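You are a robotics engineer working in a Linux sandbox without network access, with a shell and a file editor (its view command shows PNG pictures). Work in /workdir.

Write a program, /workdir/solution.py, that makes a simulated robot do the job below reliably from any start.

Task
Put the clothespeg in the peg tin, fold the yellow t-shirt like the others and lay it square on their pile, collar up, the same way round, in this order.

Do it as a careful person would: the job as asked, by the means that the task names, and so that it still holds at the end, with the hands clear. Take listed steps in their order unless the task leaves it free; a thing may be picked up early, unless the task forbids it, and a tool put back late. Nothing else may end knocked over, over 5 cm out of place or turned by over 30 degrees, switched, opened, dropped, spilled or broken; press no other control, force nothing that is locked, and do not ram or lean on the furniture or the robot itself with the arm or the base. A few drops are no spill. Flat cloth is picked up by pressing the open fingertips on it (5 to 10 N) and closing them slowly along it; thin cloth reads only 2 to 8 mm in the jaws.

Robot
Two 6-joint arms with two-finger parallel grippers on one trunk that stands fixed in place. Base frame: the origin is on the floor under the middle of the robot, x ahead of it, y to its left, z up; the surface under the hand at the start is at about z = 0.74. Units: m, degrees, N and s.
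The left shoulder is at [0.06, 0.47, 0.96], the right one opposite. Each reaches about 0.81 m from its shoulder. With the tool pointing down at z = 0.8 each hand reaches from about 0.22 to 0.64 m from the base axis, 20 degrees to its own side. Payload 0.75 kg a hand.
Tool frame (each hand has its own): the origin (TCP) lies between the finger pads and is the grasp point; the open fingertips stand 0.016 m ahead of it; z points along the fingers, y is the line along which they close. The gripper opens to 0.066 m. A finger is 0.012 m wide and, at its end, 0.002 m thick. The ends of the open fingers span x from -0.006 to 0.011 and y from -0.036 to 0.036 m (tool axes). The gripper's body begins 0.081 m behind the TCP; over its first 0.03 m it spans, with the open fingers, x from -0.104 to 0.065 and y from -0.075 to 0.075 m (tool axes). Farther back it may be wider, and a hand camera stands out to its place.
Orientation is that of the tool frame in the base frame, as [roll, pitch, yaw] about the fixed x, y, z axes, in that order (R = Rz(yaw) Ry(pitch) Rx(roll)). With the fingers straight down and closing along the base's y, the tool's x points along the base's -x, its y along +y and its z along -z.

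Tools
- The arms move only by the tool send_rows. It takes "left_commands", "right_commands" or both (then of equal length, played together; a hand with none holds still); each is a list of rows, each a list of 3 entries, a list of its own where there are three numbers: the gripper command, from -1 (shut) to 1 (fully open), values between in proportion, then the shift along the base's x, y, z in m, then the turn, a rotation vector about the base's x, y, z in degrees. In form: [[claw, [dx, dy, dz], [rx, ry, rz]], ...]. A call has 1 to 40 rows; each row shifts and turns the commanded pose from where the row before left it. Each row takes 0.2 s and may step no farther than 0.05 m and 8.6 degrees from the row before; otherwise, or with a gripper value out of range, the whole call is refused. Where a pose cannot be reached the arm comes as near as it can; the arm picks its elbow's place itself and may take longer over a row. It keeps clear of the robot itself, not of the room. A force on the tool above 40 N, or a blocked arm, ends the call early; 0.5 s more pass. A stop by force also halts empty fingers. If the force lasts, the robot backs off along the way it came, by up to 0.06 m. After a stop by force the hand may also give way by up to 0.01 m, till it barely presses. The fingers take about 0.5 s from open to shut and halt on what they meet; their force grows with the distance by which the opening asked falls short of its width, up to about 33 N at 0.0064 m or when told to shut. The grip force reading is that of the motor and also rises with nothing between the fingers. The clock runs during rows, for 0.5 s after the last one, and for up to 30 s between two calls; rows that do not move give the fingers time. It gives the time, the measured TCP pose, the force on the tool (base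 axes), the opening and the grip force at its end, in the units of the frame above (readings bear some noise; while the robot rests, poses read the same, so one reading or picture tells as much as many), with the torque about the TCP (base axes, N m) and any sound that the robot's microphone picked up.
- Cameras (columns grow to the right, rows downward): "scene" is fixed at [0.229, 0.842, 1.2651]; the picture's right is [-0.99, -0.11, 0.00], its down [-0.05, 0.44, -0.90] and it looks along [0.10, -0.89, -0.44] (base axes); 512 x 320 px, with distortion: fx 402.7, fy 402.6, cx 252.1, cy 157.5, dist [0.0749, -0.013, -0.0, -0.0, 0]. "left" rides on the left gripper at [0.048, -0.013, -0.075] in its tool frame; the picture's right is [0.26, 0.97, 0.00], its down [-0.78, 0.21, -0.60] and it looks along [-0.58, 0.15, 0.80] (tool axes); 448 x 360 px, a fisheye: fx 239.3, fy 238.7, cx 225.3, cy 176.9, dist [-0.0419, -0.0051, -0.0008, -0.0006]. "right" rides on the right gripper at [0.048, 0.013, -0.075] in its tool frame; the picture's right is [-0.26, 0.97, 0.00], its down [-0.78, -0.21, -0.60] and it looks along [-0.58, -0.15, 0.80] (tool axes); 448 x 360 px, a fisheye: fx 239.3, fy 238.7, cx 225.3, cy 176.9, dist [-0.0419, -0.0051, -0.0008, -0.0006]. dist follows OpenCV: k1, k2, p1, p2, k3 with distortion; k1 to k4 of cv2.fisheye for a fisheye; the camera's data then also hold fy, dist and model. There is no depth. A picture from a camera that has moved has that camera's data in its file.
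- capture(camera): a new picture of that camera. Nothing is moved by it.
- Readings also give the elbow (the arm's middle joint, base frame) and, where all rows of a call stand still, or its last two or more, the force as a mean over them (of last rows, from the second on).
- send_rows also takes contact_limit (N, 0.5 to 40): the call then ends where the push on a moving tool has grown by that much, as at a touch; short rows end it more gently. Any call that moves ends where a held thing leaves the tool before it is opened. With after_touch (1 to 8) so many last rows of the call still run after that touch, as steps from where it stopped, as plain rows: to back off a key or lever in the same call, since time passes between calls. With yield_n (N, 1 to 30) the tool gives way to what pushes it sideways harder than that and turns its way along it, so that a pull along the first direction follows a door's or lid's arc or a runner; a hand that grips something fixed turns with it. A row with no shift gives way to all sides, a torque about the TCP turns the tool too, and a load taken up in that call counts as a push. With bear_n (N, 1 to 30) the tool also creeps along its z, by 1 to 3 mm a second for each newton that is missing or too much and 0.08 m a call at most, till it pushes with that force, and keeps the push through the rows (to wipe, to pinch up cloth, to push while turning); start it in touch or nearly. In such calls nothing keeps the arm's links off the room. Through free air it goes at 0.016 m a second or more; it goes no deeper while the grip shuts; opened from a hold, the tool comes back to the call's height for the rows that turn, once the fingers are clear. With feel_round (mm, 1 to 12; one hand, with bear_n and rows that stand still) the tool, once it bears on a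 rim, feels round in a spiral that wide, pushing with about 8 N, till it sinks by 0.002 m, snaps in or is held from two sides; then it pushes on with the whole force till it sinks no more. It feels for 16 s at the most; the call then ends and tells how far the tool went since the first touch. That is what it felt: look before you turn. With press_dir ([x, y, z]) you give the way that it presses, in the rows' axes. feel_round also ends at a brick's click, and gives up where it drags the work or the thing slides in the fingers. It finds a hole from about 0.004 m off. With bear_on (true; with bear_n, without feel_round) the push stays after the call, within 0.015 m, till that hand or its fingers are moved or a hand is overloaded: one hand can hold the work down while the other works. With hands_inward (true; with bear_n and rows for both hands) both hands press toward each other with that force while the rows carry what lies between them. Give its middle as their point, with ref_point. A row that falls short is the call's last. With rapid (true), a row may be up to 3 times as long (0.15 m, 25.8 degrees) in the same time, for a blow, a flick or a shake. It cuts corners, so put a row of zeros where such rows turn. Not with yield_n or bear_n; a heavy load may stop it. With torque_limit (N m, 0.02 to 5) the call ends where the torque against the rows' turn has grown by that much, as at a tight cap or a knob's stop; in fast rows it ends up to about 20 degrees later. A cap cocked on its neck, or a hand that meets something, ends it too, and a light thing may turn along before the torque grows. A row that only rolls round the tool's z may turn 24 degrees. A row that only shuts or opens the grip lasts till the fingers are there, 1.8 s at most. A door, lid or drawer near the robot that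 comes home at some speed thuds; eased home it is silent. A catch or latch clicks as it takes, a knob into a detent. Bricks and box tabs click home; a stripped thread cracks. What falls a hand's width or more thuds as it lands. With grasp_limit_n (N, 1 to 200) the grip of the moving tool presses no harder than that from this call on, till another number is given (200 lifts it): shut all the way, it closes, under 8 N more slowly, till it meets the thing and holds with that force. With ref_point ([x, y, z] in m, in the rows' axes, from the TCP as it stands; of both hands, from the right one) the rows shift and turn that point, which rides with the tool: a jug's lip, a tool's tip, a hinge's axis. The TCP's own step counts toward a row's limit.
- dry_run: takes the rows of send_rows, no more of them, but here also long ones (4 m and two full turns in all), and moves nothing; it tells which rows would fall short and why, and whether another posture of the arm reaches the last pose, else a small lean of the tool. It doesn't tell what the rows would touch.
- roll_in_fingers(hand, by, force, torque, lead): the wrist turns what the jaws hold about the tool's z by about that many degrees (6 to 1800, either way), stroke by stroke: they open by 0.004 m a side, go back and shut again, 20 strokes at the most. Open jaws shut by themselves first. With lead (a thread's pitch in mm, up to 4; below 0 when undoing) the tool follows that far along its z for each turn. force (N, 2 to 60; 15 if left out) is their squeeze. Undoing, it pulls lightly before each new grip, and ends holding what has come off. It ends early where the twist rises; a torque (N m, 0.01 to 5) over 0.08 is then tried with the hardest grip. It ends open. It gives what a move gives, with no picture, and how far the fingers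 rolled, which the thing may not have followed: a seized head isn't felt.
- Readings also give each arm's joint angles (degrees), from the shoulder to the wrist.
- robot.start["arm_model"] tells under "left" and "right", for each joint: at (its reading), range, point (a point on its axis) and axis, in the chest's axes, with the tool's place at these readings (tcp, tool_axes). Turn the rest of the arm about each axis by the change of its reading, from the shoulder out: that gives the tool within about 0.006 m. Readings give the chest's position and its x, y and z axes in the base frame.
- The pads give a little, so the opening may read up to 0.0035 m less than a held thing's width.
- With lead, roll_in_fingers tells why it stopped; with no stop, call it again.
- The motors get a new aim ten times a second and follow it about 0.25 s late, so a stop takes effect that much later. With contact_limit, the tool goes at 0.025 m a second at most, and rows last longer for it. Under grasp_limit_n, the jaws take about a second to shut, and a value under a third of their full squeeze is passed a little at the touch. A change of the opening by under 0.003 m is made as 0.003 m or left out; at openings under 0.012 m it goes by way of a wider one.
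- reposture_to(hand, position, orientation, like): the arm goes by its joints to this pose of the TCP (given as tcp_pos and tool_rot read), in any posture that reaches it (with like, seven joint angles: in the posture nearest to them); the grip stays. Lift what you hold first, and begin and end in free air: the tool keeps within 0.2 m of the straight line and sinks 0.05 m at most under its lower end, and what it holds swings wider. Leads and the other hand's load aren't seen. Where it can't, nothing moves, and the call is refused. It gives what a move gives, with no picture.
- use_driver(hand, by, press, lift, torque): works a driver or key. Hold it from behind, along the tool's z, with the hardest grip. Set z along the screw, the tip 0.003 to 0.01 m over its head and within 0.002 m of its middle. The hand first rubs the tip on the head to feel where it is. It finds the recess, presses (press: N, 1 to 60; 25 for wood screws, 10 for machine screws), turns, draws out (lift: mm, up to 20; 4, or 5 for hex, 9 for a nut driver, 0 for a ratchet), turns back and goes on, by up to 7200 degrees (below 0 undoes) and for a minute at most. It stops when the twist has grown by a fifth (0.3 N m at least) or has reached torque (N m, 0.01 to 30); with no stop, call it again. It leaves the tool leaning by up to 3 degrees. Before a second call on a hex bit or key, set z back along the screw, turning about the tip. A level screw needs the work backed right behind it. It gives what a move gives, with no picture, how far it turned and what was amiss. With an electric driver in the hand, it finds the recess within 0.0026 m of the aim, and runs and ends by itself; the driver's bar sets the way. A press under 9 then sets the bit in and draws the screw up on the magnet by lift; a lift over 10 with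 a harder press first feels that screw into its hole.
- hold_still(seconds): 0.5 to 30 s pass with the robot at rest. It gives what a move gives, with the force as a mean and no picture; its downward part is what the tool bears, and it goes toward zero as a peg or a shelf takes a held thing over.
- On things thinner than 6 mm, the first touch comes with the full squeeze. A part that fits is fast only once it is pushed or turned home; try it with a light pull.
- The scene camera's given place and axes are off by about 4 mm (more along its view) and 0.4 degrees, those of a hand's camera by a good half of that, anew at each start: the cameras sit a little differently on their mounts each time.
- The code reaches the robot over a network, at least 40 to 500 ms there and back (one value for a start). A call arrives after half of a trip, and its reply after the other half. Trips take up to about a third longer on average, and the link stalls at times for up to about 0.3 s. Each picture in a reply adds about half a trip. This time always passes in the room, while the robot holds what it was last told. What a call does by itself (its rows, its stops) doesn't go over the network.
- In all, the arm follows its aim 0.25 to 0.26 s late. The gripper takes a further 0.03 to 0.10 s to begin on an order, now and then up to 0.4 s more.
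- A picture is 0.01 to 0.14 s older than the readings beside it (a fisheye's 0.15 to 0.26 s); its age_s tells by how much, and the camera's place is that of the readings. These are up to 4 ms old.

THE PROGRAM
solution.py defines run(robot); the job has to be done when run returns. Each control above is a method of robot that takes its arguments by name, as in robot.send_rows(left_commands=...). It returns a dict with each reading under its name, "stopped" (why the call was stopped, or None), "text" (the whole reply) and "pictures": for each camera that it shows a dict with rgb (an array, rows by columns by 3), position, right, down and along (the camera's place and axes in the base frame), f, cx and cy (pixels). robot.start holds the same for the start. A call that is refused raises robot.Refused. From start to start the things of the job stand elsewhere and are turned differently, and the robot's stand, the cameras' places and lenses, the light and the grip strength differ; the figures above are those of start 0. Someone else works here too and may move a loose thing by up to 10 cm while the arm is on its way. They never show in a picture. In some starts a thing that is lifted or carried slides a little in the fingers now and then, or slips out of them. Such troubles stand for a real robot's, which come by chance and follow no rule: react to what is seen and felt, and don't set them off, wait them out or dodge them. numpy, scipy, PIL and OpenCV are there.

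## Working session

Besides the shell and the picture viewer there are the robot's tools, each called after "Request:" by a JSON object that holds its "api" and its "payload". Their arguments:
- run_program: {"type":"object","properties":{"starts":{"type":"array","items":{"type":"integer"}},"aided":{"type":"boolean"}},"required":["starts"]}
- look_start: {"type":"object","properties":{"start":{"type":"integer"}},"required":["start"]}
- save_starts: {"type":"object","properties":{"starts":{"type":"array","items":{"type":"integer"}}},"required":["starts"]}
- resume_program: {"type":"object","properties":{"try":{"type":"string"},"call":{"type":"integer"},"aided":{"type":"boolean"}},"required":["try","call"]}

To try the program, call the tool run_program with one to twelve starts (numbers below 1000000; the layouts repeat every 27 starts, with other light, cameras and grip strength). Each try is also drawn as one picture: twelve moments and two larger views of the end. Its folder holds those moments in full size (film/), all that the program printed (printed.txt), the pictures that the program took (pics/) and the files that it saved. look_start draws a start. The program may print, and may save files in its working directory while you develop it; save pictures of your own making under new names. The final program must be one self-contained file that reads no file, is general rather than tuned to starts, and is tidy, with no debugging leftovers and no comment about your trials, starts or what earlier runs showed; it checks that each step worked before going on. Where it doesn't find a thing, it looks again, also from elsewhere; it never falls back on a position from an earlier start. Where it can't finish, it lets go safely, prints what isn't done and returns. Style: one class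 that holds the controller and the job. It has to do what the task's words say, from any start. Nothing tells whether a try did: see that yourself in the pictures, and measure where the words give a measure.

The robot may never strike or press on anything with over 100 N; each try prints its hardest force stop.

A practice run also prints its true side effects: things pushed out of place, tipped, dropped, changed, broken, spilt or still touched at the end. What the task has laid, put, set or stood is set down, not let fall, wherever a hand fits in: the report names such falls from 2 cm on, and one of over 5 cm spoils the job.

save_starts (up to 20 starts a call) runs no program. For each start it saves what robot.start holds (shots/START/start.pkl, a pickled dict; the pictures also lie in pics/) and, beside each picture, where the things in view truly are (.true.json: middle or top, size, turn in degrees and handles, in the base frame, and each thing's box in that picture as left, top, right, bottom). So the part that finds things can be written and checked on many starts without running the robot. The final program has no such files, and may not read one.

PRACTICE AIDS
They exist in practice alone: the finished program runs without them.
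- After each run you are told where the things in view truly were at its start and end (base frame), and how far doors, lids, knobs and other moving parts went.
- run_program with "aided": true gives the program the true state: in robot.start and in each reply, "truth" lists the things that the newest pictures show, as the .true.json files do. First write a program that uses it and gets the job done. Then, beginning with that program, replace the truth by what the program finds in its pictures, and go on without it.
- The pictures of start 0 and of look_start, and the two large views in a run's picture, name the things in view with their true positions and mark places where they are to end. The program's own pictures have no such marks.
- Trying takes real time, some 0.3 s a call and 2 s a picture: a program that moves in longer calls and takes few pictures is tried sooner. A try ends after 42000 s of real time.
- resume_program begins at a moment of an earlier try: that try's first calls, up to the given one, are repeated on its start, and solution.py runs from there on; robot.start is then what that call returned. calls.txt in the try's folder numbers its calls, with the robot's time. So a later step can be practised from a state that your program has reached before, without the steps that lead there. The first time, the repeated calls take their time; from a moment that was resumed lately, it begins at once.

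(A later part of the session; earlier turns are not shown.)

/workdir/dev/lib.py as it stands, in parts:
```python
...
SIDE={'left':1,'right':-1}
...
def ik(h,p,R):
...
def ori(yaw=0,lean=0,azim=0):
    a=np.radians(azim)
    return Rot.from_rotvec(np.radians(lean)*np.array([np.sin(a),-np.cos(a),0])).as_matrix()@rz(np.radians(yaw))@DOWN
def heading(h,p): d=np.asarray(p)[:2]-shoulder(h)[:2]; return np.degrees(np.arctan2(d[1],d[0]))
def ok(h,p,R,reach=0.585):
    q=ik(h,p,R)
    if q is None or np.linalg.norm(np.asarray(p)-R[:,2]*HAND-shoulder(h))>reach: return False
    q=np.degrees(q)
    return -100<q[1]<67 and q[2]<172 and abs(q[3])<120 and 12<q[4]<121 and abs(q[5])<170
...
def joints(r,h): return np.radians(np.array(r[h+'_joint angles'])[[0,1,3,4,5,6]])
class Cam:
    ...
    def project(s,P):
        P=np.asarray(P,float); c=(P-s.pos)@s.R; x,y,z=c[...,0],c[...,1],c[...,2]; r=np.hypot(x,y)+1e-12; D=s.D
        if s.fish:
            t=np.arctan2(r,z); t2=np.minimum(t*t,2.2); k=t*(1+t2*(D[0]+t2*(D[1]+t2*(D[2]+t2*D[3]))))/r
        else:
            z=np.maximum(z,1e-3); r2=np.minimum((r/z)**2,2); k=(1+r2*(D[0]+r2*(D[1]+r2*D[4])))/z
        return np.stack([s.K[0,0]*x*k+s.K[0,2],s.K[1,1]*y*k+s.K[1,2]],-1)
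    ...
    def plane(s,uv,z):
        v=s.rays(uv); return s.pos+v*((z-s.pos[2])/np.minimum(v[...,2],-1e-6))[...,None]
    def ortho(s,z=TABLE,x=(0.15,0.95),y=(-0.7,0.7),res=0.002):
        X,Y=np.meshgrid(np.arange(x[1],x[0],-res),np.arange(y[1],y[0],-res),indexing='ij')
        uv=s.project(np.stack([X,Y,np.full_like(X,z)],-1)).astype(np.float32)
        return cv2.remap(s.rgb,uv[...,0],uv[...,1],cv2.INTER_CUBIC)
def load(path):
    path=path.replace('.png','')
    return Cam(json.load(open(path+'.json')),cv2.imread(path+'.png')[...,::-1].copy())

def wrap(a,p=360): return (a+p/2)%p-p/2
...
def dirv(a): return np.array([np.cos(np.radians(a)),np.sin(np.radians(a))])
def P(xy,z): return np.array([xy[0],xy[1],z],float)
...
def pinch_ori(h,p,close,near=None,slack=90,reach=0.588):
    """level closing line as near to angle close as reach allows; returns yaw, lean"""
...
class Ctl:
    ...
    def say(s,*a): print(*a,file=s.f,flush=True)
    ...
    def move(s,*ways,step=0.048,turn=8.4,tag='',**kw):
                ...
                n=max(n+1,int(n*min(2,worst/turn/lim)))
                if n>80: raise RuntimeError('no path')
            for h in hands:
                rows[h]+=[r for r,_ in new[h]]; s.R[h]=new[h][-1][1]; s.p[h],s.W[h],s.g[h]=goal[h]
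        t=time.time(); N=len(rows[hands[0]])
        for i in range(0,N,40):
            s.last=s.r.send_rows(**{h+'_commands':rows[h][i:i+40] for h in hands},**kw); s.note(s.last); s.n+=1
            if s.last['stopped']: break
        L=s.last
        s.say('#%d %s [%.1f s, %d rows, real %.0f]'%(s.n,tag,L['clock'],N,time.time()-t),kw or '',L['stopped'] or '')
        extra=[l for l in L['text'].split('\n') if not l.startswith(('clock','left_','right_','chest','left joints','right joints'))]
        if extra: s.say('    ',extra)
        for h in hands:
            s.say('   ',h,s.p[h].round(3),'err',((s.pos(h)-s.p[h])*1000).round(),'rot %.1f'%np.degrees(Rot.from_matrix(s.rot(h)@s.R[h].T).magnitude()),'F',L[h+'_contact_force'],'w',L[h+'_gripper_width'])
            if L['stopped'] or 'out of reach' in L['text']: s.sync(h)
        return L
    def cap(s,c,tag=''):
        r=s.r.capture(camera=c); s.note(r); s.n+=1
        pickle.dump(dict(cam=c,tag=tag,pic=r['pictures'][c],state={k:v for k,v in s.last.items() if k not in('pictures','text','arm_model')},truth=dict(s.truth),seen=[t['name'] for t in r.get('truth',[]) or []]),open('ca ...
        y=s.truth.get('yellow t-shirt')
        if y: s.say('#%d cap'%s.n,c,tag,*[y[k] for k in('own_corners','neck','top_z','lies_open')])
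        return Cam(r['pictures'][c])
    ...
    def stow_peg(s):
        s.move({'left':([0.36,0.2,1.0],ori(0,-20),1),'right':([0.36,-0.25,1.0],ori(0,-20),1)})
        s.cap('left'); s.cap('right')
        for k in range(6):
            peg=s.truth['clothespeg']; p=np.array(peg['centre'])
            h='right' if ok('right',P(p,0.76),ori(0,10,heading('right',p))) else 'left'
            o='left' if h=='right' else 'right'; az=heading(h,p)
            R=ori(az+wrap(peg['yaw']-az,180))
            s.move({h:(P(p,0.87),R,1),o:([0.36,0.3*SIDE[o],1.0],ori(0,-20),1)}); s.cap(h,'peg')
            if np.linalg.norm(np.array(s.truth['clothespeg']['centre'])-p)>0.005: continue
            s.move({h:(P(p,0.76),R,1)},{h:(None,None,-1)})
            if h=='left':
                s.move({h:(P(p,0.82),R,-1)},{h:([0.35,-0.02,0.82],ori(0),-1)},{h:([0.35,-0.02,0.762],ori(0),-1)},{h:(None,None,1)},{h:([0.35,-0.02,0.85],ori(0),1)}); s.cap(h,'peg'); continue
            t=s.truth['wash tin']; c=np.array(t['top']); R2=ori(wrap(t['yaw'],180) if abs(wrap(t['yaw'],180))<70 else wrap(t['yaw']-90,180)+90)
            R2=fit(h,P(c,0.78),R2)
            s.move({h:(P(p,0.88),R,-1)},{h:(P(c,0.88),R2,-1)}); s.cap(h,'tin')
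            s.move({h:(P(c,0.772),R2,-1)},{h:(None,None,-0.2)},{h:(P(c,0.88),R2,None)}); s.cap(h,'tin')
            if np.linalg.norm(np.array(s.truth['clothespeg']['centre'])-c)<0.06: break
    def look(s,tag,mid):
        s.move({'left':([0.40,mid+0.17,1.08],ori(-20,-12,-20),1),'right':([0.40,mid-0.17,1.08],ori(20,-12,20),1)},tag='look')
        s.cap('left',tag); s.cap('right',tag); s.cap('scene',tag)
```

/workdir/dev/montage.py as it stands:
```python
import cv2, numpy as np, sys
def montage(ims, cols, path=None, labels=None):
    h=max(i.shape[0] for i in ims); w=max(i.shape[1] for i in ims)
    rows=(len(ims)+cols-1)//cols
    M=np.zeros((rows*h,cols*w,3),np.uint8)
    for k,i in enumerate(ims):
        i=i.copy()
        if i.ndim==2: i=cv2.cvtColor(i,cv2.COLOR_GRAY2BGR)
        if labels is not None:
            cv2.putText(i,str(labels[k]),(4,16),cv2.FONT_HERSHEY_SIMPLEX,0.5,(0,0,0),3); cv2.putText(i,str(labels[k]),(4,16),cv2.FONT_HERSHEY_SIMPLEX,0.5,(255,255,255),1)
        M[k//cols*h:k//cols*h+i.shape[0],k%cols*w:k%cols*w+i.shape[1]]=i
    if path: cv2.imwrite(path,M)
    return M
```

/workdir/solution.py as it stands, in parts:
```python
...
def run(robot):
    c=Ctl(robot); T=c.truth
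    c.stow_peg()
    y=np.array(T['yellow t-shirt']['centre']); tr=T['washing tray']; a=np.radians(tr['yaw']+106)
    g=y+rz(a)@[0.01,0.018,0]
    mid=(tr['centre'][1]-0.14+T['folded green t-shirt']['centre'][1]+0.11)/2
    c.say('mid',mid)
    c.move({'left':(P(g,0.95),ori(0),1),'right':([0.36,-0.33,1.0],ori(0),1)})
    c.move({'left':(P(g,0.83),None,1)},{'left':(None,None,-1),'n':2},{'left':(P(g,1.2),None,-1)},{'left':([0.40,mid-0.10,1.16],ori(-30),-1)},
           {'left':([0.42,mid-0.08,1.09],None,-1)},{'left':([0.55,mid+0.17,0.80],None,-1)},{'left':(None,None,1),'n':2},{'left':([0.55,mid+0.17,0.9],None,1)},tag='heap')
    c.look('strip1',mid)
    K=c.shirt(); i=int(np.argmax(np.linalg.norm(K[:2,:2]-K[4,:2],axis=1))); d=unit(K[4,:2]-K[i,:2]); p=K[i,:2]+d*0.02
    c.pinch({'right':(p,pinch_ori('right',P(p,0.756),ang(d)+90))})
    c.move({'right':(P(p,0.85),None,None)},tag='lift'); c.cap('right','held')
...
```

```bash
cd /workdir; for s in 0 1 2 7 12 21; do stat -c '%w %y' runs/006_start$s/log.txt; done; sed -n '/^mid/,$p' runs/006_start2/log.txt | cut -c1-220; cat > dev/sheet.py <<'E'
import sys,glob; sys.path.insert(0,'/workdir/dev')
from montage import *; from lib import *
def caps(run,pat='*'): return [pickle.load(open(f,'rb')) for f in sorted(glob.glob(f'/workdir/runs/{run}/cap*_{pat}.pkl'))]
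if __name__=='__main__':
    cols=int(sys.argv[1]); ims=[]; lab=[]
    for run in sys.argv[2].split(','):
        for pat in sys.argv[3].split(','):
            for d in caps(run,pat): ims.append(d['pic']['rgb'][...,::-1]); lab.append(f"{run} {d['cam']} {d['tag']}")
    montage(ims,cols,'/workdir/dev/out/m.png',lab)
E
python3 dev/sheet.py 4 006_start2,006_start12 left_strip1,right_held,left_hangA,left_strip2,scene_two,left_diag,right_diag
```

```text
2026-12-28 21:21:26.685590038 +0000 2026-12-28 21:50:44.562791601 +0000
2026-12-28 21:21:29.461590139 +0000 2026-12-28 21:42:12.774962006 +0000
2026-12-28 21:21:27.901590082 +0000 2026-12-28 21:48:51.059978356 +0000
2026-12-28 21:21:26.669590037 +0000 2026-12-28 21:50:33.692689559 +0000
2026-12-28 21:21:26.685590038 +0000 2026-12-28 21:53:17.172481524 +0000
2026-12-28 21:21:28.905590119 +0000 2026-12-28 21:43:24.426450935 +0000
mid 0.1005
#16  [23.8 s, 9 rows, real 6]  
    left [0.421 0.528 0.95 ] err [-0.  0.  1.] rot 0.4 F [0.7, 0.5, 1.0] w 0.0659
    right [ 0.36 -0.33  1.  ] err [2. 0. 6.] rot 1.5 F [3.4, 1.5, 1.1] w 0.0659
#18 heap [35.2 s, 41 rows, real 571]  
    left [0.55 0.27 0.9 ] err [ -4.   5. -22.] rot 2.2 F [-0.1, -0.2, -2.1] w 0.0659
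#19 look [37.8 s, 9 rows, real 8]  
    left [0.4  0.27 1.08] err [  3.   2. -12.] rot 1.3 F [-0.2, 0.7, -2.1] w 0.0659
    right [ 0.4  -0.07  1.08] err [-1.  0.  5.] rot 1.1 F [-4.5, -4.7, -3.4] w 0.0659
#20 cap left strip1 [[0.427, -0.073, 0.742], [0.486, 0.062, 0.741], [0.448, 0.157, 0.741], [0.534, 0.094, 0.741]] [0.558, 0.302, 0.744] 0.792 0.38
#21 cap right strip1 [[0.427, -0.073, 0.742], [0.486, 0.062, 0.741], [0.448, 0.157, 0.741], [0.534, 0.094, 0.741]] [0.558, 0.302, 0.744] 0.792 0.38
#22 cap scene strip1 [[0.427, -0.073, 0.742], [0.486, 0.062, 0.741], [0.448, 0.157, 0.741], [0.534, 0.094, 0.741]] [0.558, 0.302, 0.744] 0.792 0.38
#23 pinch down [40.9 s, 9 rows, real 10]  
    right [ 0.434 -0.054  0.768] err [-4.  1.  8.] rot 1.9 F [0.2, -0.6, 1.0] w 0.0659
#24 pinch press [42.3 s, 4 rows, real 28] {'bear_n': 6, 'press_dir': [0, 0, -1]} 
    right [ 0.434 -0.054  0.768] err [-4. -0. -5.] rot 1.9 F [-0.7, -0.8, 1.5] w 0.0659
#25 pinch shut [50.9 s, 5 rows, real 153] {'bear_n': 6, 'press_dir': [0, 0, -1]} 
    right [ 0.434 -0.054  0.768] err [ -5.   3. -10.] rot 1.9 F [-1.0, 0.5, 7.3] w 0.0048
#26 lift [52.0 s, 2 rows, real 16]  
    right [ 0.434 -0.054  0.85 ] err [ -9.  -4. -25.] rot 3.4 F [-0.7, 0.9, -2.1] w 0.0045
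#27 cap right held [[0.421, -0.074, 0.814], [0.486, 0.061, 0.741], [0.447, 0.157, 0.741], [0.534, 0.094, 0.741]] [0.558, 0.301, 0.744] 0.83 0.34
#28 hang [57.0 s, 21 rows, real 65]  
    left [0.36 0.38 1.  ] err [ 2. -1. -3.] rot 1.1 F [2.6, -0.3, 1.1] w 0.0659
    right [0.45 0.05 1.33] err [  8.  12. -26.] rot 2.6 F [2.4, 2.7, 0.5] w 0.0045
#29 cap left hangA [[0.467, 0.073, 1.287], [0.509, -0.004, 1.059], [0.403, 0.161, 0.847], [0.499, 0.01, 0.996]] [0.563, 0.056, 0.903] 1.314 0.16
#30 cap scene hangA [[0.467, 0.073, 1.287], [0.504, -0.007, 1.059], [0.401, 0.152, 0.846], [0.492, 0.004, 0.997]] [0.555, 0.04, 0.903] 1.314 0.15
   !! unreachable right [0.4  0.18 1.24] 4 4
#31 lay [63.9 s, 29 rows, real 151]  
    right [ 0.55 -0.15  0.84] err [-6.  2. -8.] rot 1.7 F [-9.2, -4.6, -0.1] w 0.0043
#32  [65.7 s, 6 rows, real 34]  
    left [0.42 0.27 1.05] err [ 0.  4. -4.] rot 0.4 F [-4.6, 2.2, -1.3] w 0.0659
#33 cap left strip2 [[0.533, -0.156, 0.821], [0.497, -0.023, 0.742], [0.32, 0.258, 0.749], [0.478, 0.034, 0.741]] [0.514, 0.199, 0.749] 0.835 0.4
#34 cap scene strip2 [[0.533, -0.156, 0.821], [0.497, -0.023, 0.742], [0.32, 0.258, 0.749], [0.478, 0.034, 0.741]] [0.514, 0.199, 0.749] 0.835 0.4
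#35 pinch down [68.3 s, 8 rows, real 40]  
    left [0.329 0.24  0.768] err [2. 2. 2.] rot 0.8 F [1.2, 0.5, 1.8] w 0.0659
#36 pinch press [69.8 s, 4 rows, real 25] {'bear_n': 6, 'press_dir': [0, 0, -1]} 
    left [0.329 0.24  0.768] err [ 2.  2. -8.] rot 0.7 F [0.3, 0.6, 2.0] w 0.0659
#37 pinch shut [77.0 s, 5 rows, real 174] {'bear_n': 6, 'press_dir': [0, 0, -1]} 
    left [0.329 0.24  0.768] err [ 4.  1. -9.] rot 0.9 F [0.9, 1.3, 7.7] w 0.0046
#38 spread [79.7 s, 10 rows, real 75]  
    left [0.52 0.3  1.08] err [  1.  -3. -11.] rot 1.3 F [-6.1, 2.7, -3.1] w 0.0043
    right [ 0.52 -0.1   1.08] err [  1.   2. -22.] rot 2.2 F [0.6, 0.5, -2.7] w 0.0043
#39 cap scene two [[0.514, -0.098, 1.042], [0.528, 0.056, 0.818], [0.508, 0.299, 1.077], [0.554, 0.008, 0.747]] [0.535, 0.237, 0.842] 1.077 0.2
#40 stretch [80.9 s, 1 rows, real 26]  
    left [0.52  0.316 1.08 ] err [  5.  -4. -19.] rot 1.5 F [9.4, -4.2, 2.7] w 0.0043
    right [ 0.52  -0.115  1.08 ] err [ -1.   4. -14.] rot 1.5 F [-0.2, -0.1, -0.1] w 0.0043
gap 0.422 0.43000000000000005
#41 stretch [81.7 s, 1 rows, real 18]  
    left [0.52 0.33 1.08] err [  5.  -4. -17.] rot 1.5 F [7.2, -2.6, 2.5] w 0.0043
    right [ 0.52 -0.13  1.08] err [  1.   5. -19.] rot 1.7 F [7.3, 6.6, 2.7] w 0.0043
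gap 0.4505 0.4600000000000001
#42 stretch [82.5 s, 1 rows, real 18]  
    left [0.52  0.346 1.08 ] err [  5.  -6. -17.] rot 1.6 F [6.7, -2.6, 2.7] w 0.0045
    right [ 0.52  -0.145  1.08 ] err [ -1.   7. -19.] rot 1.9 F [2.4, 2.7, -0.4] w 0.0045
gap 0.4766 0.4900000000000001
#43 stretch [83.4 s, 1 rows, real 13]  
    left [0.52  0.361 1.08 ] err [  5.  -9. -18.] rot 1.7 F [8.5, -4.0, 2.7] w 0.0048
    right [ 0.52 -0.16  1.08] err [ -2.  11. -19.] rot 1.9 F [0.9, 2.6, -1.6] w 0.0048
gap 0.5 0.5200000000000001
#44 cap scene two [[0.508, -0.151, 1.047], [0.51, 0.059, 0.875], [0.511, 0.352, 1.07], [0.524, 0.0, 0.778]] [0.543, 0.229, 0.865] 1.07 0.17
#45 cap left two [[0.508, -0.151, 1.047], [0.508, 0.059, 0.876], [0.511, 0.352, 1.07], [0.524, 0.0, 0.778]] [0.541, 0.229, 0.865] 1.07 0.17
#46 lay2 [89.0 s, 19 rows, real 92]  
    left [0.64  0.361 0.9  ] err [ -4.   2. -27.] rot 2.4 F [3.9, -0.4, -1.4] w 0.0659
    right [ 0.64 -0.16  0.9 ] err [ -5.  -0. -28.] rot 2.3 F [8.0, 5.6, -0.8] w 0.0659
#47 look [91.0 s, 7 rows, real 7]  
    left [0.4  0.27 1.08] err [  6.  -3. -13.] rot 0.9 F [5.2, -2.5, 1.6] w 0.0659
    right [ 0.4  -0.07  1.08] err [  1.   4. -22.] rot 1.8 F [-0.2, 0.2, -1.9] w 0.0659
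#48 cap left diag [[0.676, -0.137, 0.763], [0.477, 0.068, 0.754], [0.651, 0.382, 0.754], [0.408, -0.008, 0.741]] [0.461, 0.233, 0.742] 0.772 0.62
#49 cap right diag [[0.676, -0.137, 0.763], [0.477, 0.068, 0.754], [0.651, 0.382, 0.754], [0.408, -0.008, 0.741]] [0.461, 0.233, 0.742] 0.772 0.62
#50 cap scene diag [[0.676, -0.137, 0.763], [0.477, 0.068, 0.754], [0.651, 0.382, 0.754], [0.408, -0.008, 0.741]] [0.461, 0.233, 0.742] 0.772 0.62
```

View /workdir/dev/out/m.png

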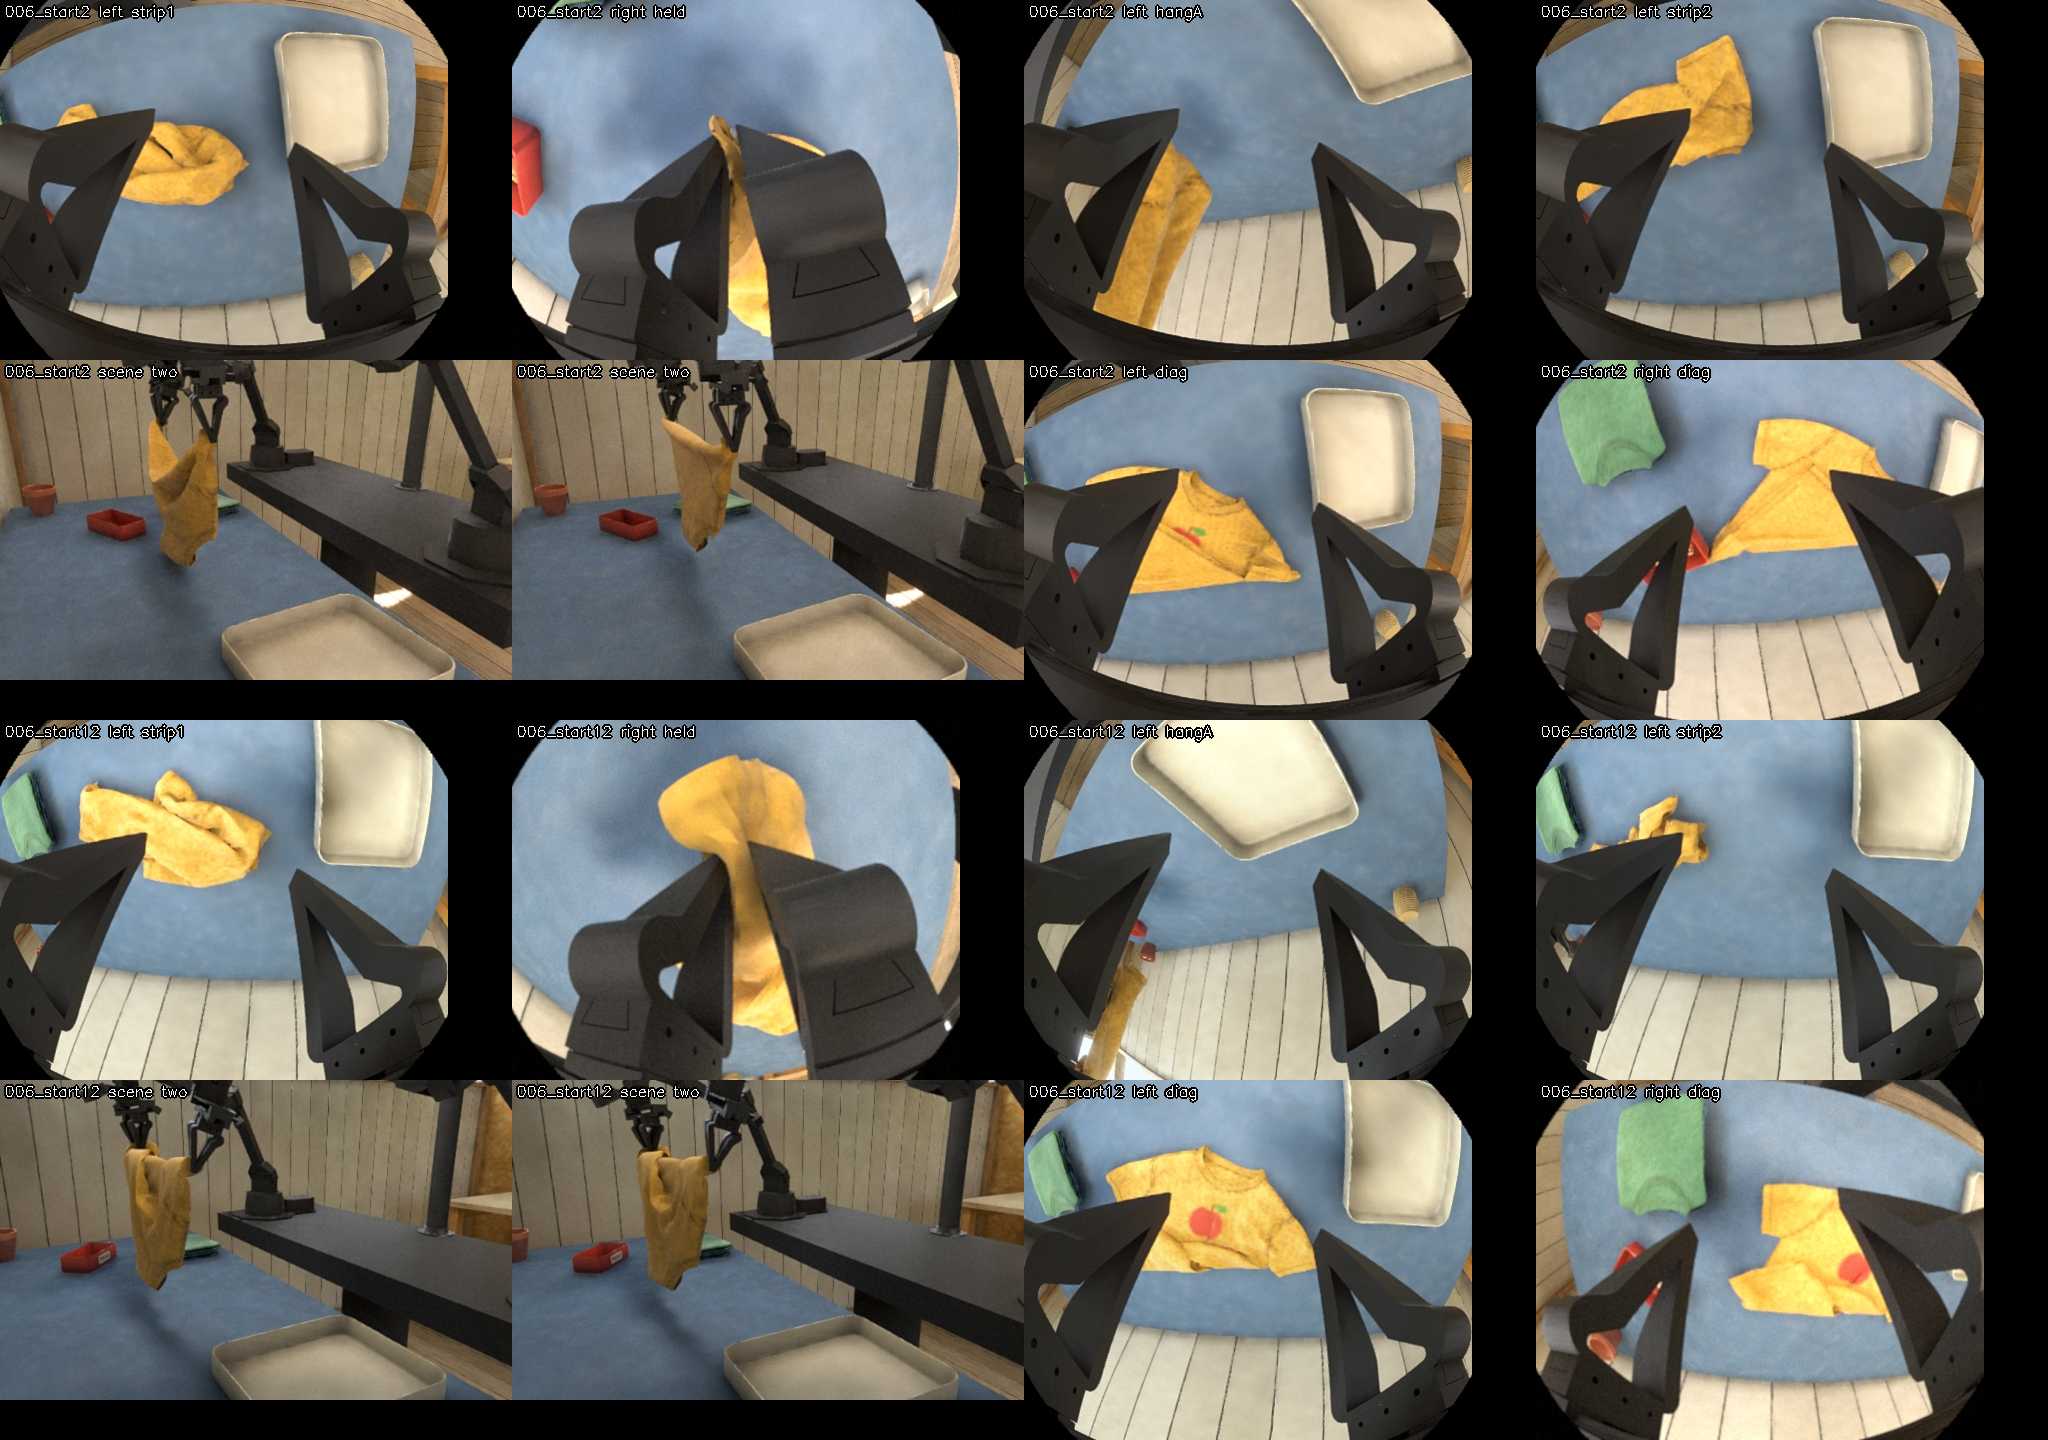

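```bash
cd /workdir; cat > dev/orth.py <<'E'
from sheet import *
def px(p,x1,y1,res): return (int(round((y1-p[1])/res)),int(round((x1-p[0])/res)))
def draw(d,x=(0.2,0.85),y=(-0.55,0.6),res=0.002,z=0.743,cam=None):
    im=np.ascontiguousarray((cam or Cam(d['pic'])).ortho(z,x,y,res)[...,::-1]); T=d['truth']
    if 'yellow t-shirt' in T:
        s=T['yellow t-shirt']
        for k,p in enumerate(s['own_corners']+[s['neck']]): cv2.circle(im,px(p,x[1],y[1],res),3,(255,0,255),-1); cv2.putText(im,str(k),px(p,x[1],y[1],res),0,0.5,(0,0,0),1)
    for n in('washing tray','folded green t-shirt','peg tin','clothespeg'):
        if n in T:
            t=T[n]; c=np.array(t['centre']); C=[c+rz(np.radians(t['yaw']))@(np.array(t['size'])*[a,b,1]/2) for a,b in((1,1),(1,-1),(-1,-1),(-1,1))]
            cm=cam or Cam(d['pic']); C=cm.plane(cm.project(np.array(C)),z)
            cv2.polylines(im,[np.array([px(p,x[1],y[1],res) for p in C])],True,(0,255,255),1)
    return im
if __name__=='__main__':
    cols=int(sys.argv[1]); ims=[]; lab=[]
    for run in sys.argv[2].split(','):
        for pat in sys.argv[3].split(','):
            for d in caps(run,pat): ims.append(draw(d)); lab.append(f"{run} {d['cam']} {d['tag']}")
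    montage(ims,cols,'/workdir/dev/out/m.png',lab)
E
python3 dev/orth.py 3 006_start0,006_start2,006_start7,006_start12 left_diag,right_diag,scene_diag
```

```text
(no output)
```

View /workdir/dev/out/m.png

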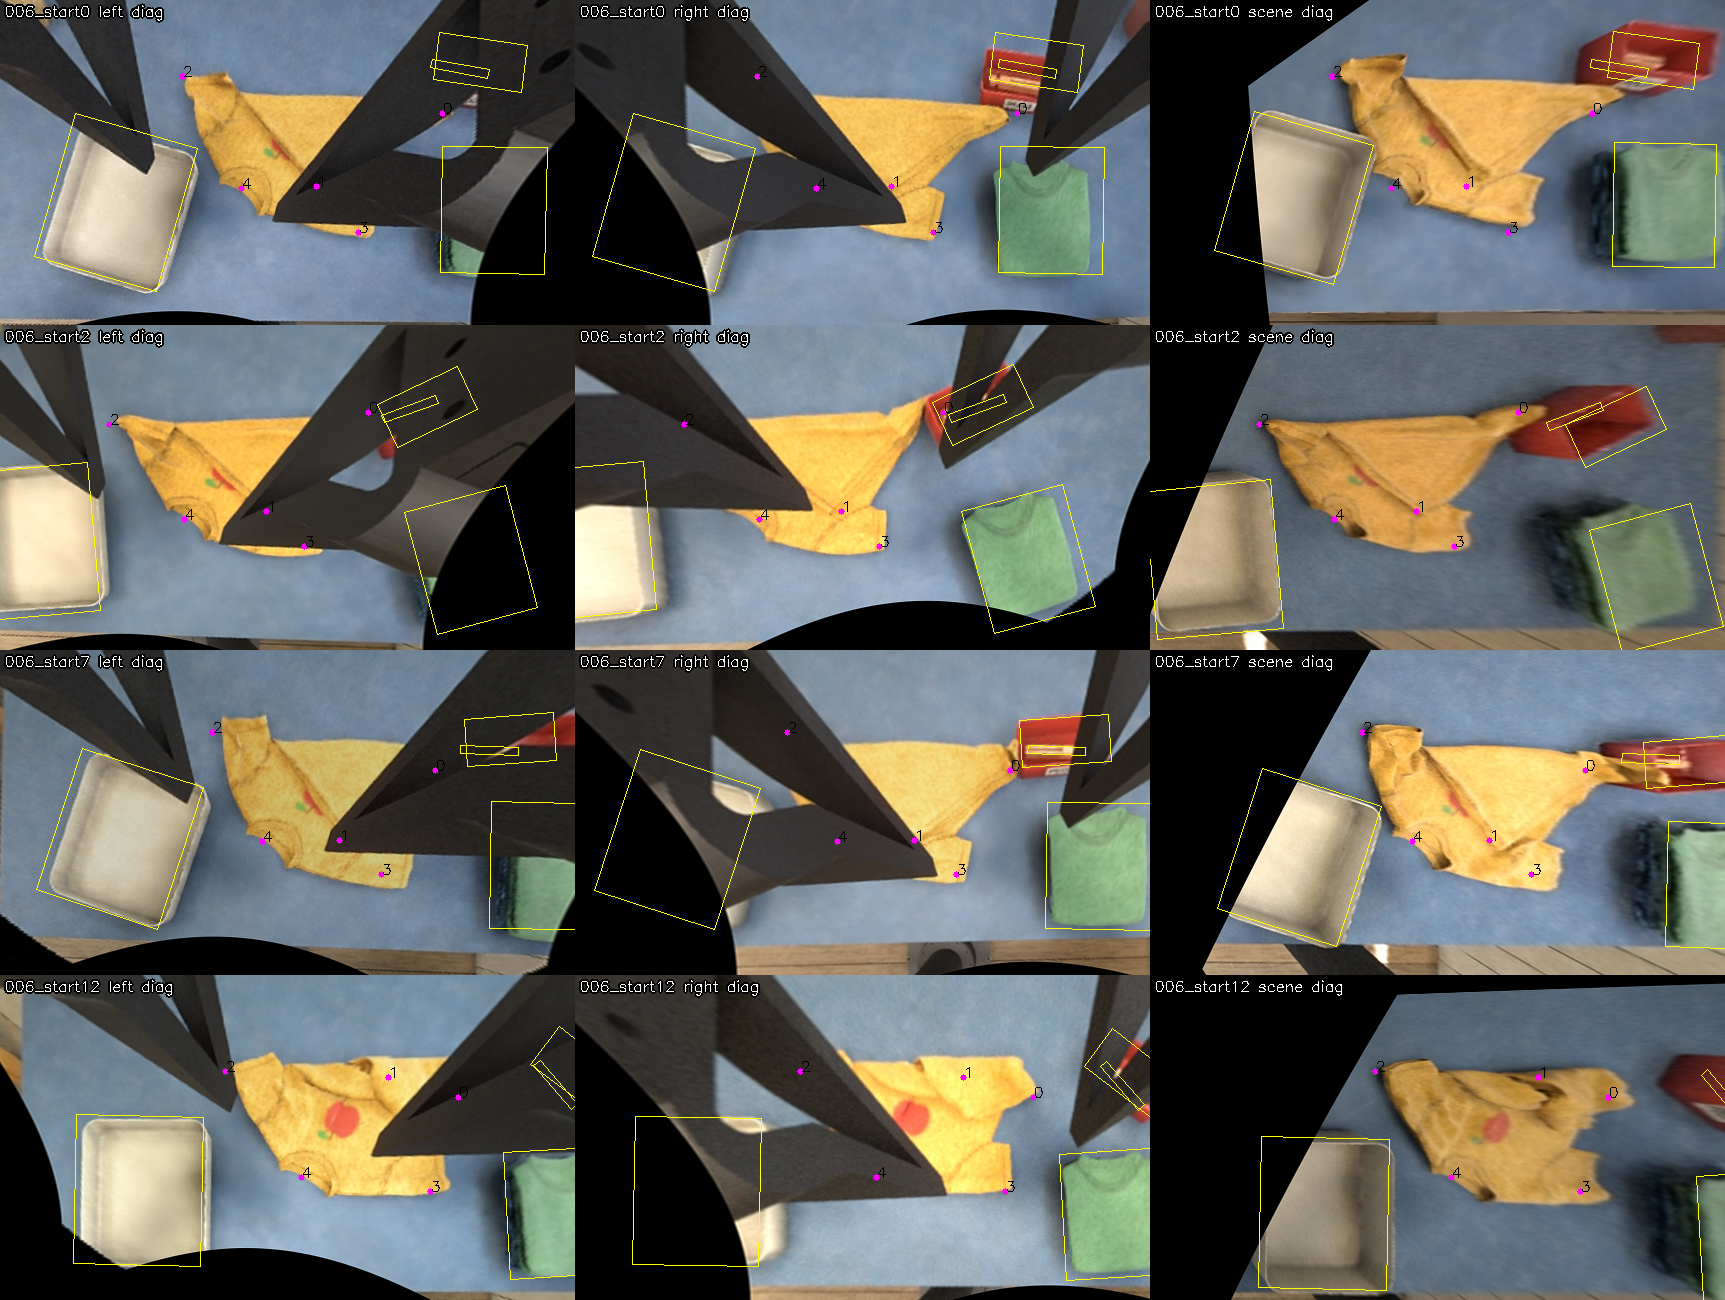

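```bash
cd /workdir; python3 - <<'E'
s=open('dev/lib.py').read()
s=s.replace("""        L=s.last
        s.say('#%d %s [""","""        L=s.last
        with open('moves.pkl','ab') as f: pickle.dump(dict(n=s.n,tag=tag,p={h:s.p[h].copy() for h in SIDE},R=dict(s.R),rows=rows,state={k:v for k,v in L.items() if k not in('pictures','text','arm_model')}),f)
        s.say('#%d %s [""")
open('dev/lib.py','w').write(s)
E
cat > solution.py <<'E'
import sys; sys.path.insert(0,'/workdir/dev')
from lib import *
def run(robot):
    c=Ctl(robot); T=c.truth
    c.stow_peg()
    rng=np.random.default_rng(1)
    for k in range(16):
        w={}
        for h in SIDE:
            while True:
                p=[rng.uniform(0.3,0.62),SIDE[h]*rng.uniform(0.13,0.45),rng.uniform(0.96 if h=='left' else 0.9,1.18)]
                R=ori(heading(h,p)+rng.uniform(-130,130),rng.uniform(0,30),rng.uniform(0,360))
                if ok(h,p,R) and abs(np.degrees(ik(h,p,R)[5]-ik(h,c.p[h],c.R[h])[5]))<150: break
            w[h]=(p,R,1)
        c.move(w,tag='rand'); c.cap('left','rand'); c.cap('right','rand')
    c.move({h:([0.4,0.25*SIDE[h],1.05],ori(0),1) for h in SIDE})
    tr=T['washing tray']; mid=(tr['centre'][1]-0.14+T['folded green t-shirt']['centre'][1]+0.11)/2
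    for h in SIDE:
        for xy in ([0.32,mid],[0.5,mid+0.03*SIDE[h]],[0.6,mid+0.08*SIDE[h]]):
            R=pinch_ori(h,P(xy,0.756),heading(h,xy)+90)
            if R is None: continue
            c.move({h:(P(xy,0.86),R,1)},tag='hover'); c.cap(h,'hover'); c.cap('scene','hover')
            for z in (0.772,0.758,0.748,0.738): c.move({h:(P(xy,z),R,1)},tag='touch')
            c.cap(h,'touch')
            c.move({h:(P(xy,0.737),R,-1),'n':4,'ramp':True},tag='shut')
            c.move({h:(P(xy,0.86),R,-1)},tag='up')
        c.move({h:([0.4,0.3*SIDE[h],1.05],ori(0),1)})
    c.look('empty',mid)
    a=wrap(tr['yaw']+90,180); ctr=np.array(tr['centre'][:2]); g=ctr-dirv(a)*0.133
    R=ori(a+90) if False else ori(a-90)
    c.move({'left':(P(g,0.88),R,0.2),'right':([0.36,-0.3,1.05],ori(0),1)}); c.cap('left','rim')
    c.move({'left':(P(g,0.772),R,0.2)},{'left':(None,None,-1),'n':2},tag='rim')
    c.move({'left':(P(g+[0,0.15],0.776),R,-1),'step':0.03},tag='slide')
    c.move({'left':(None,None,0.2),'n':2},{'left':(P(g+[0,0.15],0.92),R,0.2)},tag='letgo')
    c.cap('left','rim'); c.cap('scene','rim'); c.say(T['washing tray'])
E
```

```text
(no output)
```

Request:
{"api": "run_program", "payload": {"starts": [24,22,4], "aided": true}}

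```text
start 24: the program crashed; ended at 8 s after 6 calls; force stops 0; side effects: wash peg is still touched; picture: runs/007_start24/film.png
truly, at the start (base frame, m): clothespeg middle [0.345, -0.035, 0.748], turned -44.0 degrees; wash tin top [0.697, -0.439, 0.744], turned -56.0 degrees; yellow t-shirt middle [0.416, 0.194, 0.777], its own corners (two of the hem, then the upper outer ends) [[0.403, 0.172, 0.745], [0.406, 0.224, 0.746], [0.372, 0.274, 0.745], [0.472, 0.153, 0.745]], the middle of its top edge [0.41, 0.22, 0.813], 18% lying open; washing tray middle [0.412, 0.201, 0.76], turned -84.0 degrees
truly, at the end (base frame, m): clothespeg middle [0.346, -0.035, 0.748], turned -36.0 degrees; yellow t-shirt middle [0.416, 0.194, 0.777], its own corners (two of the hem, then the upper outer ends) [[0.403, 0.172, 0.745], [0.406, 0.224, 0.746], [0.372, 0.274, 0.745], [0.472, 0.153, 0.745]], the middle of its top edge [0.41, 0.22, 0.813], 18% lying open; washing tray middle [0.412, 0.201, 0.76], turned -84.0 degrees
Traceback (most recent call last):
  File "solution.py", line 5, in run
    c.stow_peg()
    ~~~~~~~~~~^^
  File "/workdir/dev/lib.py", line 172, in stow_peg
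    s.move({h:(P(p,0.88),R,-1)},{h:(P(c,0.88),R2,-1)}); s.cap(h,'tin')
    ~~~~~~^^^^^^^^^^^^^^^^^^^^^^^^^^^^^^^^^^^^^^^^^^^^
  File "/workdir/dev/lib.py", line 127, in move
    if n>80: raise RuntimeError('no path')
             ^^^^^^^^^^^^^^^^^^^^^^^^^^^^^
RuntimeError: no path

start 22: the program ran to its end; ended at 160 s after 142 calls; force stops 0; side effects: none; picture: runs/007_start22/film.png
truly, at the start (base frame, m): clothespeg middle [0.49, 0.171, 0.748], turned -165.0 degrees; yellow t-shirt middle [0.449, 0.358, 0.777], its own corners (two of the hem, then the upper outer ends) [[0.431, 0.34, 0.745], [0.445, 0.39, 0.746], [0.423, 0.446, 0.745], [0.494, 0.306, 0.745]], the middle of its top edge [0.448, 0.385, 0.813], 18% lying open; washing tray middle [0.446, 0.367, 0.76], turned -97.0 degrees; folded green t-shirt middle [0.412, -0.233, 0.771], turned -88.0 degrees; folded blue t-shirt middle [0.424, -0.239, 0.75], turned -90.0 degrees
truly, at the end (base frame, m): clothespeg middle [0.67, -0.352, 0.752], turned -126.0 degrees; wash tin top [0.668, -0.352, 0.744], turned -121.0 degrees; yellow t-shirt middle [0.446, 0.502, 0.777], its own corners (two of the hem, then the upper outer ends) [[0.429, 0.483, 0.745], [0.443, 0.534, 0.746], [0.424, 0.59, 0.745], [0.491, 0.448, 0.745]], the middle of its top edge [0.446, 0.528, 0.812], 18% lying open; washing tray middle [0.444, 0.51, 0.76], turned -99.0 degrees; folded green t-shirt middle [0.412, -0.233, 0.771], turned -88.0 degrees; folded blue t-shirt middle [0.424, -0.239, 0.75], turned -90.0 degrees; peg tin middle [0.668, -0.352, 0.762], turned -121.0 degrees

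start 4: the program ran to its end; ended at 176 s after 137 calls; force stops 0; side effects: none; picture: runs/007_start4/film.png
truly, at the start (base frame, m): clothespeg middle [0.457, 0.054, 0.748], turned 123.0 degrees; wash tin top [0.647, -0.363, 0.744], turned -107.0 degrees; yellow t-shirt middle [0.482, 0.303, 0.777], its own corners (two of the hem, then the upper outer ends) [[0.468, 0.282, 0.745], [0.471, 0.334, 0.746], [0.439, 0.384, 0.745], [0.536, 0.262, 0.745]], the middle of its top edge [0.476, 0.329, 0.813], 18% lying open; washing tray middle [0.477, 0.311, 0.76], turned -85.0 degrees
truly, at the end (base frame, m): clothespeg middle [0.642, -0.367, 0.752], turned -109.0 degrees; wash tin top [0.647, -0.363, 0.744], turned -107.0 degrees; yellow t-shirt middle [0.478, 0.437, 0.777], its own corners (two of the hem, then the upper outer ends) [[0.463, 0.417, 0.745], [0.47, 0.469, 0.746], [0.442, 0.521, 0.745], [0.529, 0.391, 0.745]], the middle of its top edge [0.474, 0.464, 0.813], 18% lying open; washing tray middle [0.474, 0.445, 0.76], turned -90.0 degrees; folded green t-shirt middle [0.42, -0.416, 0.771], turned -90.0 degrees; folded blue t-shirt middle [0.43, -0.425, 0.75], turned -93.0 degrees; peg tin middle [0.647, -0.363, 0.762], turned -107.0 degrees
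```

```bash
cd /workdir; grep -A1 -E 'touch|shut| up |rim|slide|letgo' runs/007_start4/log.txt | grep -v -E '^--|cap' | paste - - | cut -c1-170 | sed -n '1,7p;19,60p'; cat > dev/stiff.py <<'E'
from sheet import *
def moves(run):
    f=open(f'/workdir/runs/{run}/moves.pkl','rb'); out=[]
    while True:
        try: out.append(pickle.load(f))
        except EOFError: return out
def jac(h,q):
    p,R=fk(h,q); J=np.zeros((6,6))
    for j in range(6):
        d=q.copy(); d[j]+=1e-6; p2,R2=fk(h,d); J[:3,j]=(p2-p)/1e-6; J[3:,j]=Rot.from_matrix(R2@R.T).as_rotvec()/1e-6
    return J
if __name__=='__main__':
  for run in('007_start22','007_start4'):
    for h in SIDE:
        E=[];Tq=[];D=[];tags=[]
        prev=None
        for m in moves(run):
            q=joints(m['state'],h); qc=ik(h,m['p'][h],m['R'][h])
            if h in m['rows'] and prev is not None:
                r=m['rows'][h][-1]; qp=ik(h,m['p'][h]-r[1],Rot.from_rotvec(-np.array(r[2]),degrees=True).as_matrix()@m['R'][h])
                E.append(np.degrees(qc-q)); Tq.append(jac(h,q).T@np.r_[m['state'][h+'_contact_force'],m['state'][h+'_torque']]); D.append(np.degrees(qc-qp)); tags.append(m['tag'])
            prev=q
        E,Tq,D=map(np.array,(E,Tq,D)); free=np.isin(tags,['rand','hover','look'])
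        print(run,h)
        for j in range(6):
            A=np.c_[-Tq[:,j],np.ones(len(E))]; k=np.linalg.lstsq(A,E[:,j],rcond=None)[0]
            s=free&(abs(D[:,j])>0.3); B=np.c_[np.sign(D[s,j]),np.ones(s.sum())]; b=np.linalg.lstsq(B,E[s,j],rcond=None)[0]
            print('  j%d deg/Nm %.2f off %.2f res %.2f | band %.2f off %.2f res %.2f raw %.2f'%(j,*k,np.std(E[:,j]-A@k),*b,np.std(E[s,j]-B@b),np.std(E[s,j])))
E
python3 dev/stiff.py
```

```text
#68 touch [95.9 s, 2 rows, real 3]  	    left [ 0.32  -0.068  0.772] err [-2.  6.  2.] rot 0.9 F [0.3, 0.0, 1.0] w 0.0659
#69 touch [96.9 s, 1 rows, real 2]  	    left [ 0.32  -0.068  0.758] err [-2.  6.  1.] rot 1.0 F [0.5, -0.9, 1.1] w 0.0659
#70 touch [97.9 s, 1 rows, real 2]  	    left [ 0.32  -0.068  0.748] err [-2.  6.  9.] rot 0.9 F [-4.9, 12.5, 13.9] w 0.0659
#71 touch [98.9 s, 1 rows, real 2]  	    left [ 0.32  -0.068  0.738] err [-2.  6. 19.] rot 1.1 F [-8.9, 19.9, 24.6] w 0.0659
#73 shut [101.6 s, 4 rows, real 4]  	    left [ 0.32  -0.068  0.737] err [-10.  -3.  20.] rot 2.0 F [-8.6, 14.4, 22.8] w 0.0
#74 up [103.0 s, 3 rows, real 3]  	    left [ 0.32  -0.068  0.86 ] err [ -1.   7. -21.] rot 1.9 F [1.7, -4.6, -1.0] w 0.0
#78 touch [106.6 s, 2 rows, real 2]  	    left [ 0.5   -0.038  0.772] err [-0.  6. -2.] rot 0.8 F [0.0, 0.1, 1.2] w 0.0659
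    left [0.6   0.012 0.86 ] err [ -6.   9. -27.] rot 2.1 F [1.7, -0.9, -2.2] w 0.0	#99 touch [131.4 s, 2 rows, real 3]  
    right [ 0.32  -0.068  0.772] err [-1. -3.  7.] rot 1.0 F [0.2, 0.6, 1.7] w 0.0659	#100 touch [132.3 s, 1 rows, real 2]  
    right [ 0.32  -0.068  0.758] err [-1. -3.  6.] rot 1.1 F [0.0, 0.7, 1.7] w 0.0659	#101 touch [133.3 s, 1 rows, real 2]  
    right [ 0.32  -0.068  0.748] err [-1. -3.  9.] rot 1.1 F [-1.2, -3.4, 9.9] w 0.0656	#102 touch [134.4 s, 1 rows, real 2]  
    right [ 0.32  -0.068  0.738] err [-1. -3. 19.] rot 1.2 F [-4.1, -10.3, 23.2] w 0.0656	#104 shut [136.3 s, 4 rows, real 3]  
    right [ 0.32  -0.068  0.737] err [-13.   7.  20.] rot 2.1 F [-8.7, -4.2, 19.9] w 0.0	#105 up [137.7 s, 3 rows, real 3]  
    right [ 0.32  -0.068  0.86 ] err [-5. -7. -7.] rot 2.2 F [0.5, -0.2, -1.8] w 0.0	#109 touch [141.3 s, 2 rows, real 2]  
    right [ 0.5   -0.098  0.772] err [-2. -2.  6.] rot 1.2 F [0.8, -0.4, 0.7] w 0.0659	#110 touch [142.3 s, 1 rows, real 2]  
    right [ 0.5   -0.098  0.758] err [-2. -2.  5.] rot 1.1 F [0.2, 0.2, 1.1] w 0.0659	#111 touch [143.3 s, 1 rows, real 2]  
    right [ 0.5   -0.098  0.748] err [-2. -2.  9.] rot 1.1 F [-1.0, -1.5, 9.4] w 0.0659	#112 touch [144.2 s, 1 rows, real 2]  
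    right [ 0.5   -0.098  0.738] err [-2. -2. 19.] rot 1.1 F [-7.2, -6.9, 18.3] w 0.0656	#114 shut [146.4 s, 4 rows, real 3]  
    right [ 0.5   -0.098  0.737] err [-16.  17.  20.] rot 3.0 F [-9.6, -1.4, 18.1] w 0.0	#115 up [147.9 s, 3 rows, real 3]  
    right [ 0.5   -0.098  0.86 ] err [ -5.  -6. -16.] rot 2.4 F [1.8, 0.7, -1.5] w 0.0	#119 touch [151.2 s, 2 rows, real 2]  
    right [ 0.6   -0.148  0.772] err [-2. -3.  2.] rot 1.0 F [0.6, 0.0, 1.3] w 0.0656	#120 touch [152.2 s, 1 rows, real 2]  
    right [ 0.6   -0.148  0.758] err [-3. -4.  1.] rot 1.1 F [-5.6, -3.6, 6.6] w 0.0656	#121 touch [153.1 s, 1 rows, real 2]  
    right [ 0.6   -0.148  0.748] err [-3. -4. 11.] rot 1.1 F [-4.2, -2.7, 14.0] w 0.0656	#122 touch [154.1 s, 1 rows, real 2]  
    right [ 0.6   -0.148  0.738] err [-3. -4. 21.] rot 1.3 F [-11.5, -9.8, 25.1] w 0.0653	#124 shut [156.8 s, 4 rows, real 5]  
    right [ 0.6   -0.148  0.737] err [-8. 14. 22.] rot 2.3 F [-18.0, -8.2, 21.9] w 0.0	#125 up [158.3 s, 3 rows, real 3]  
    right [ 0.6   -0.148  0.86 ] err [ -7.  -2. -20.] rot 2.7 F [7.9, 4.5, -1.0] w 0.0	#133 rim [170.6 s, 5 rows, real 15]  
    left [0.345 0.299 0.772] err [-1.  2.  4.] rot 1.9 F [0.1, 0.0, 5.3] w 0.0026	#134 slide [172.5 s, 6 rows, real 30]  
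    left [0.345 0.449 0.776] err [-3. -2.  2.] rot 2.3 F [3.1, -0.2, -2.0] w 0.0029	#135 letgo [174.5 s, 5 rows, real 31]  
    left [0.345 0.449 0.92 ] err [-6.  1. -4.] rot 2.8 F [-0.3, 0.0, -2.7] w 0.0397	{'name': 'washing tray', 'centre': [0.474, 0.445, 0.76], 'size': [0.23, 0.27, 0.04], '
007_start22 left
  j0 deg/Nm 0.79 off 0.26 res 0.87 | band 0.58 off -0.00 res 0.59 raw 0.82
  j1 deg/Nm 0.32 off -0.45 res 1.19 | band 0.44 off -0.94 res 0.76 raw 0.85
  j2 deg/Nm -0.09 off 1.01 res 2.54 | band 0.16 off 2.11 res 0.78 raw 0.79
  j3 deg/Nm -0.39 off -0.79 res 0.92 | band 0.01 off -0.11 res 1.01 raw 1.01
  j4 deg/Nm 0.15 off -1.18 res 2.06 | band 0.13 off -1.43 res 0.92 raw 0.93
  j5 deg/Nm 0.06 off 0.28 res 0.89 | band 0.34 off -0.34 res 0.72 raw 0.79
007_start22 right
  j0 deg/Nm 0.64 off 0.27 res 0.27 | band 0.13 off 0.22 res 0.28 raw 0.31
  j1 deg/Nm 0.32 off -1.08 res 1.03 | band 0.59 off -1.43 res 0.89 raw 1.05
  j2 deg/Nm -0.07 off 1.53 res 1.49 | band 0.30 off 2.28 res 1.39 raw 1.42
  j3 deg/Nm 1.30 off -1.03 res 0.70 | band 0.13 off -0.69 res 0.51 raw 0.53
  j4 deg/Nm 0.12 off -1.87 res 1.08 | band 0.73 off -2.22 res 0.76 raw 1.04
  j5 deg/Nm 2.83 off 0.58 res 0.93 | band 0.45 off 0.07 res 0.62 raw 0.77
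007_start4 left
  j0 deg/Nm 0.57 off 0.29 res 0.50 | band 0.36 off 0.09 res 0.48 raw 0.60
  j1 deg/Nm 0.30 off 0.23 res 0.83 | band 0.54 off -0.23 res 0.62 raw 0.76
  j2 deg/Nm -0.17 off -1.47 res 1.89 | band 0.31 off -0.41 res 1.49 raw 1.51
  j3 deg/Nm 2.67 off -0.85 res 1.28 | band -0.07 off 0.11 res 0.84 raw 0.84
  j4 deg/Nm -0.14 off 0.25 res 1.18 | band 0.13 off -0.01 res 0.92 raw 0.93
  j5 deg/Nm 1.50 off 0.85 res 1.30 | band 0.21 off -0.13 res 0.46 raw 0.50
007_start4 right
  j0 deg/Nm 0.56 off 0.37 res 0.31 | band 0.19 off 0.40 res 0.36 raw 0.40
  j1 deg/Nm 0.35 off -0.18 res 1.02 | band 0.70 off -0.48 res 0.64 raw 0.92
  j2 deg/Nm -0.29 off -0.02 res 1.56 | band 0.43 off 0.79 res 1.04 raw 1.12
  j3 deg/Nm 1.08 off -0.87 res 0.52 | band -0.00 off -0.63 res 0.68 raw 0.68
  j4 deg/Nm 0.09 off -0.93 res 1.17 | band 0.30 off -1.17 res 0.92 raw 0.97
  j5 deg/Nm 3.07 off 0.64 res 0.60 | band 0.36 off 0.43 res 0.69 raw 0.78
```

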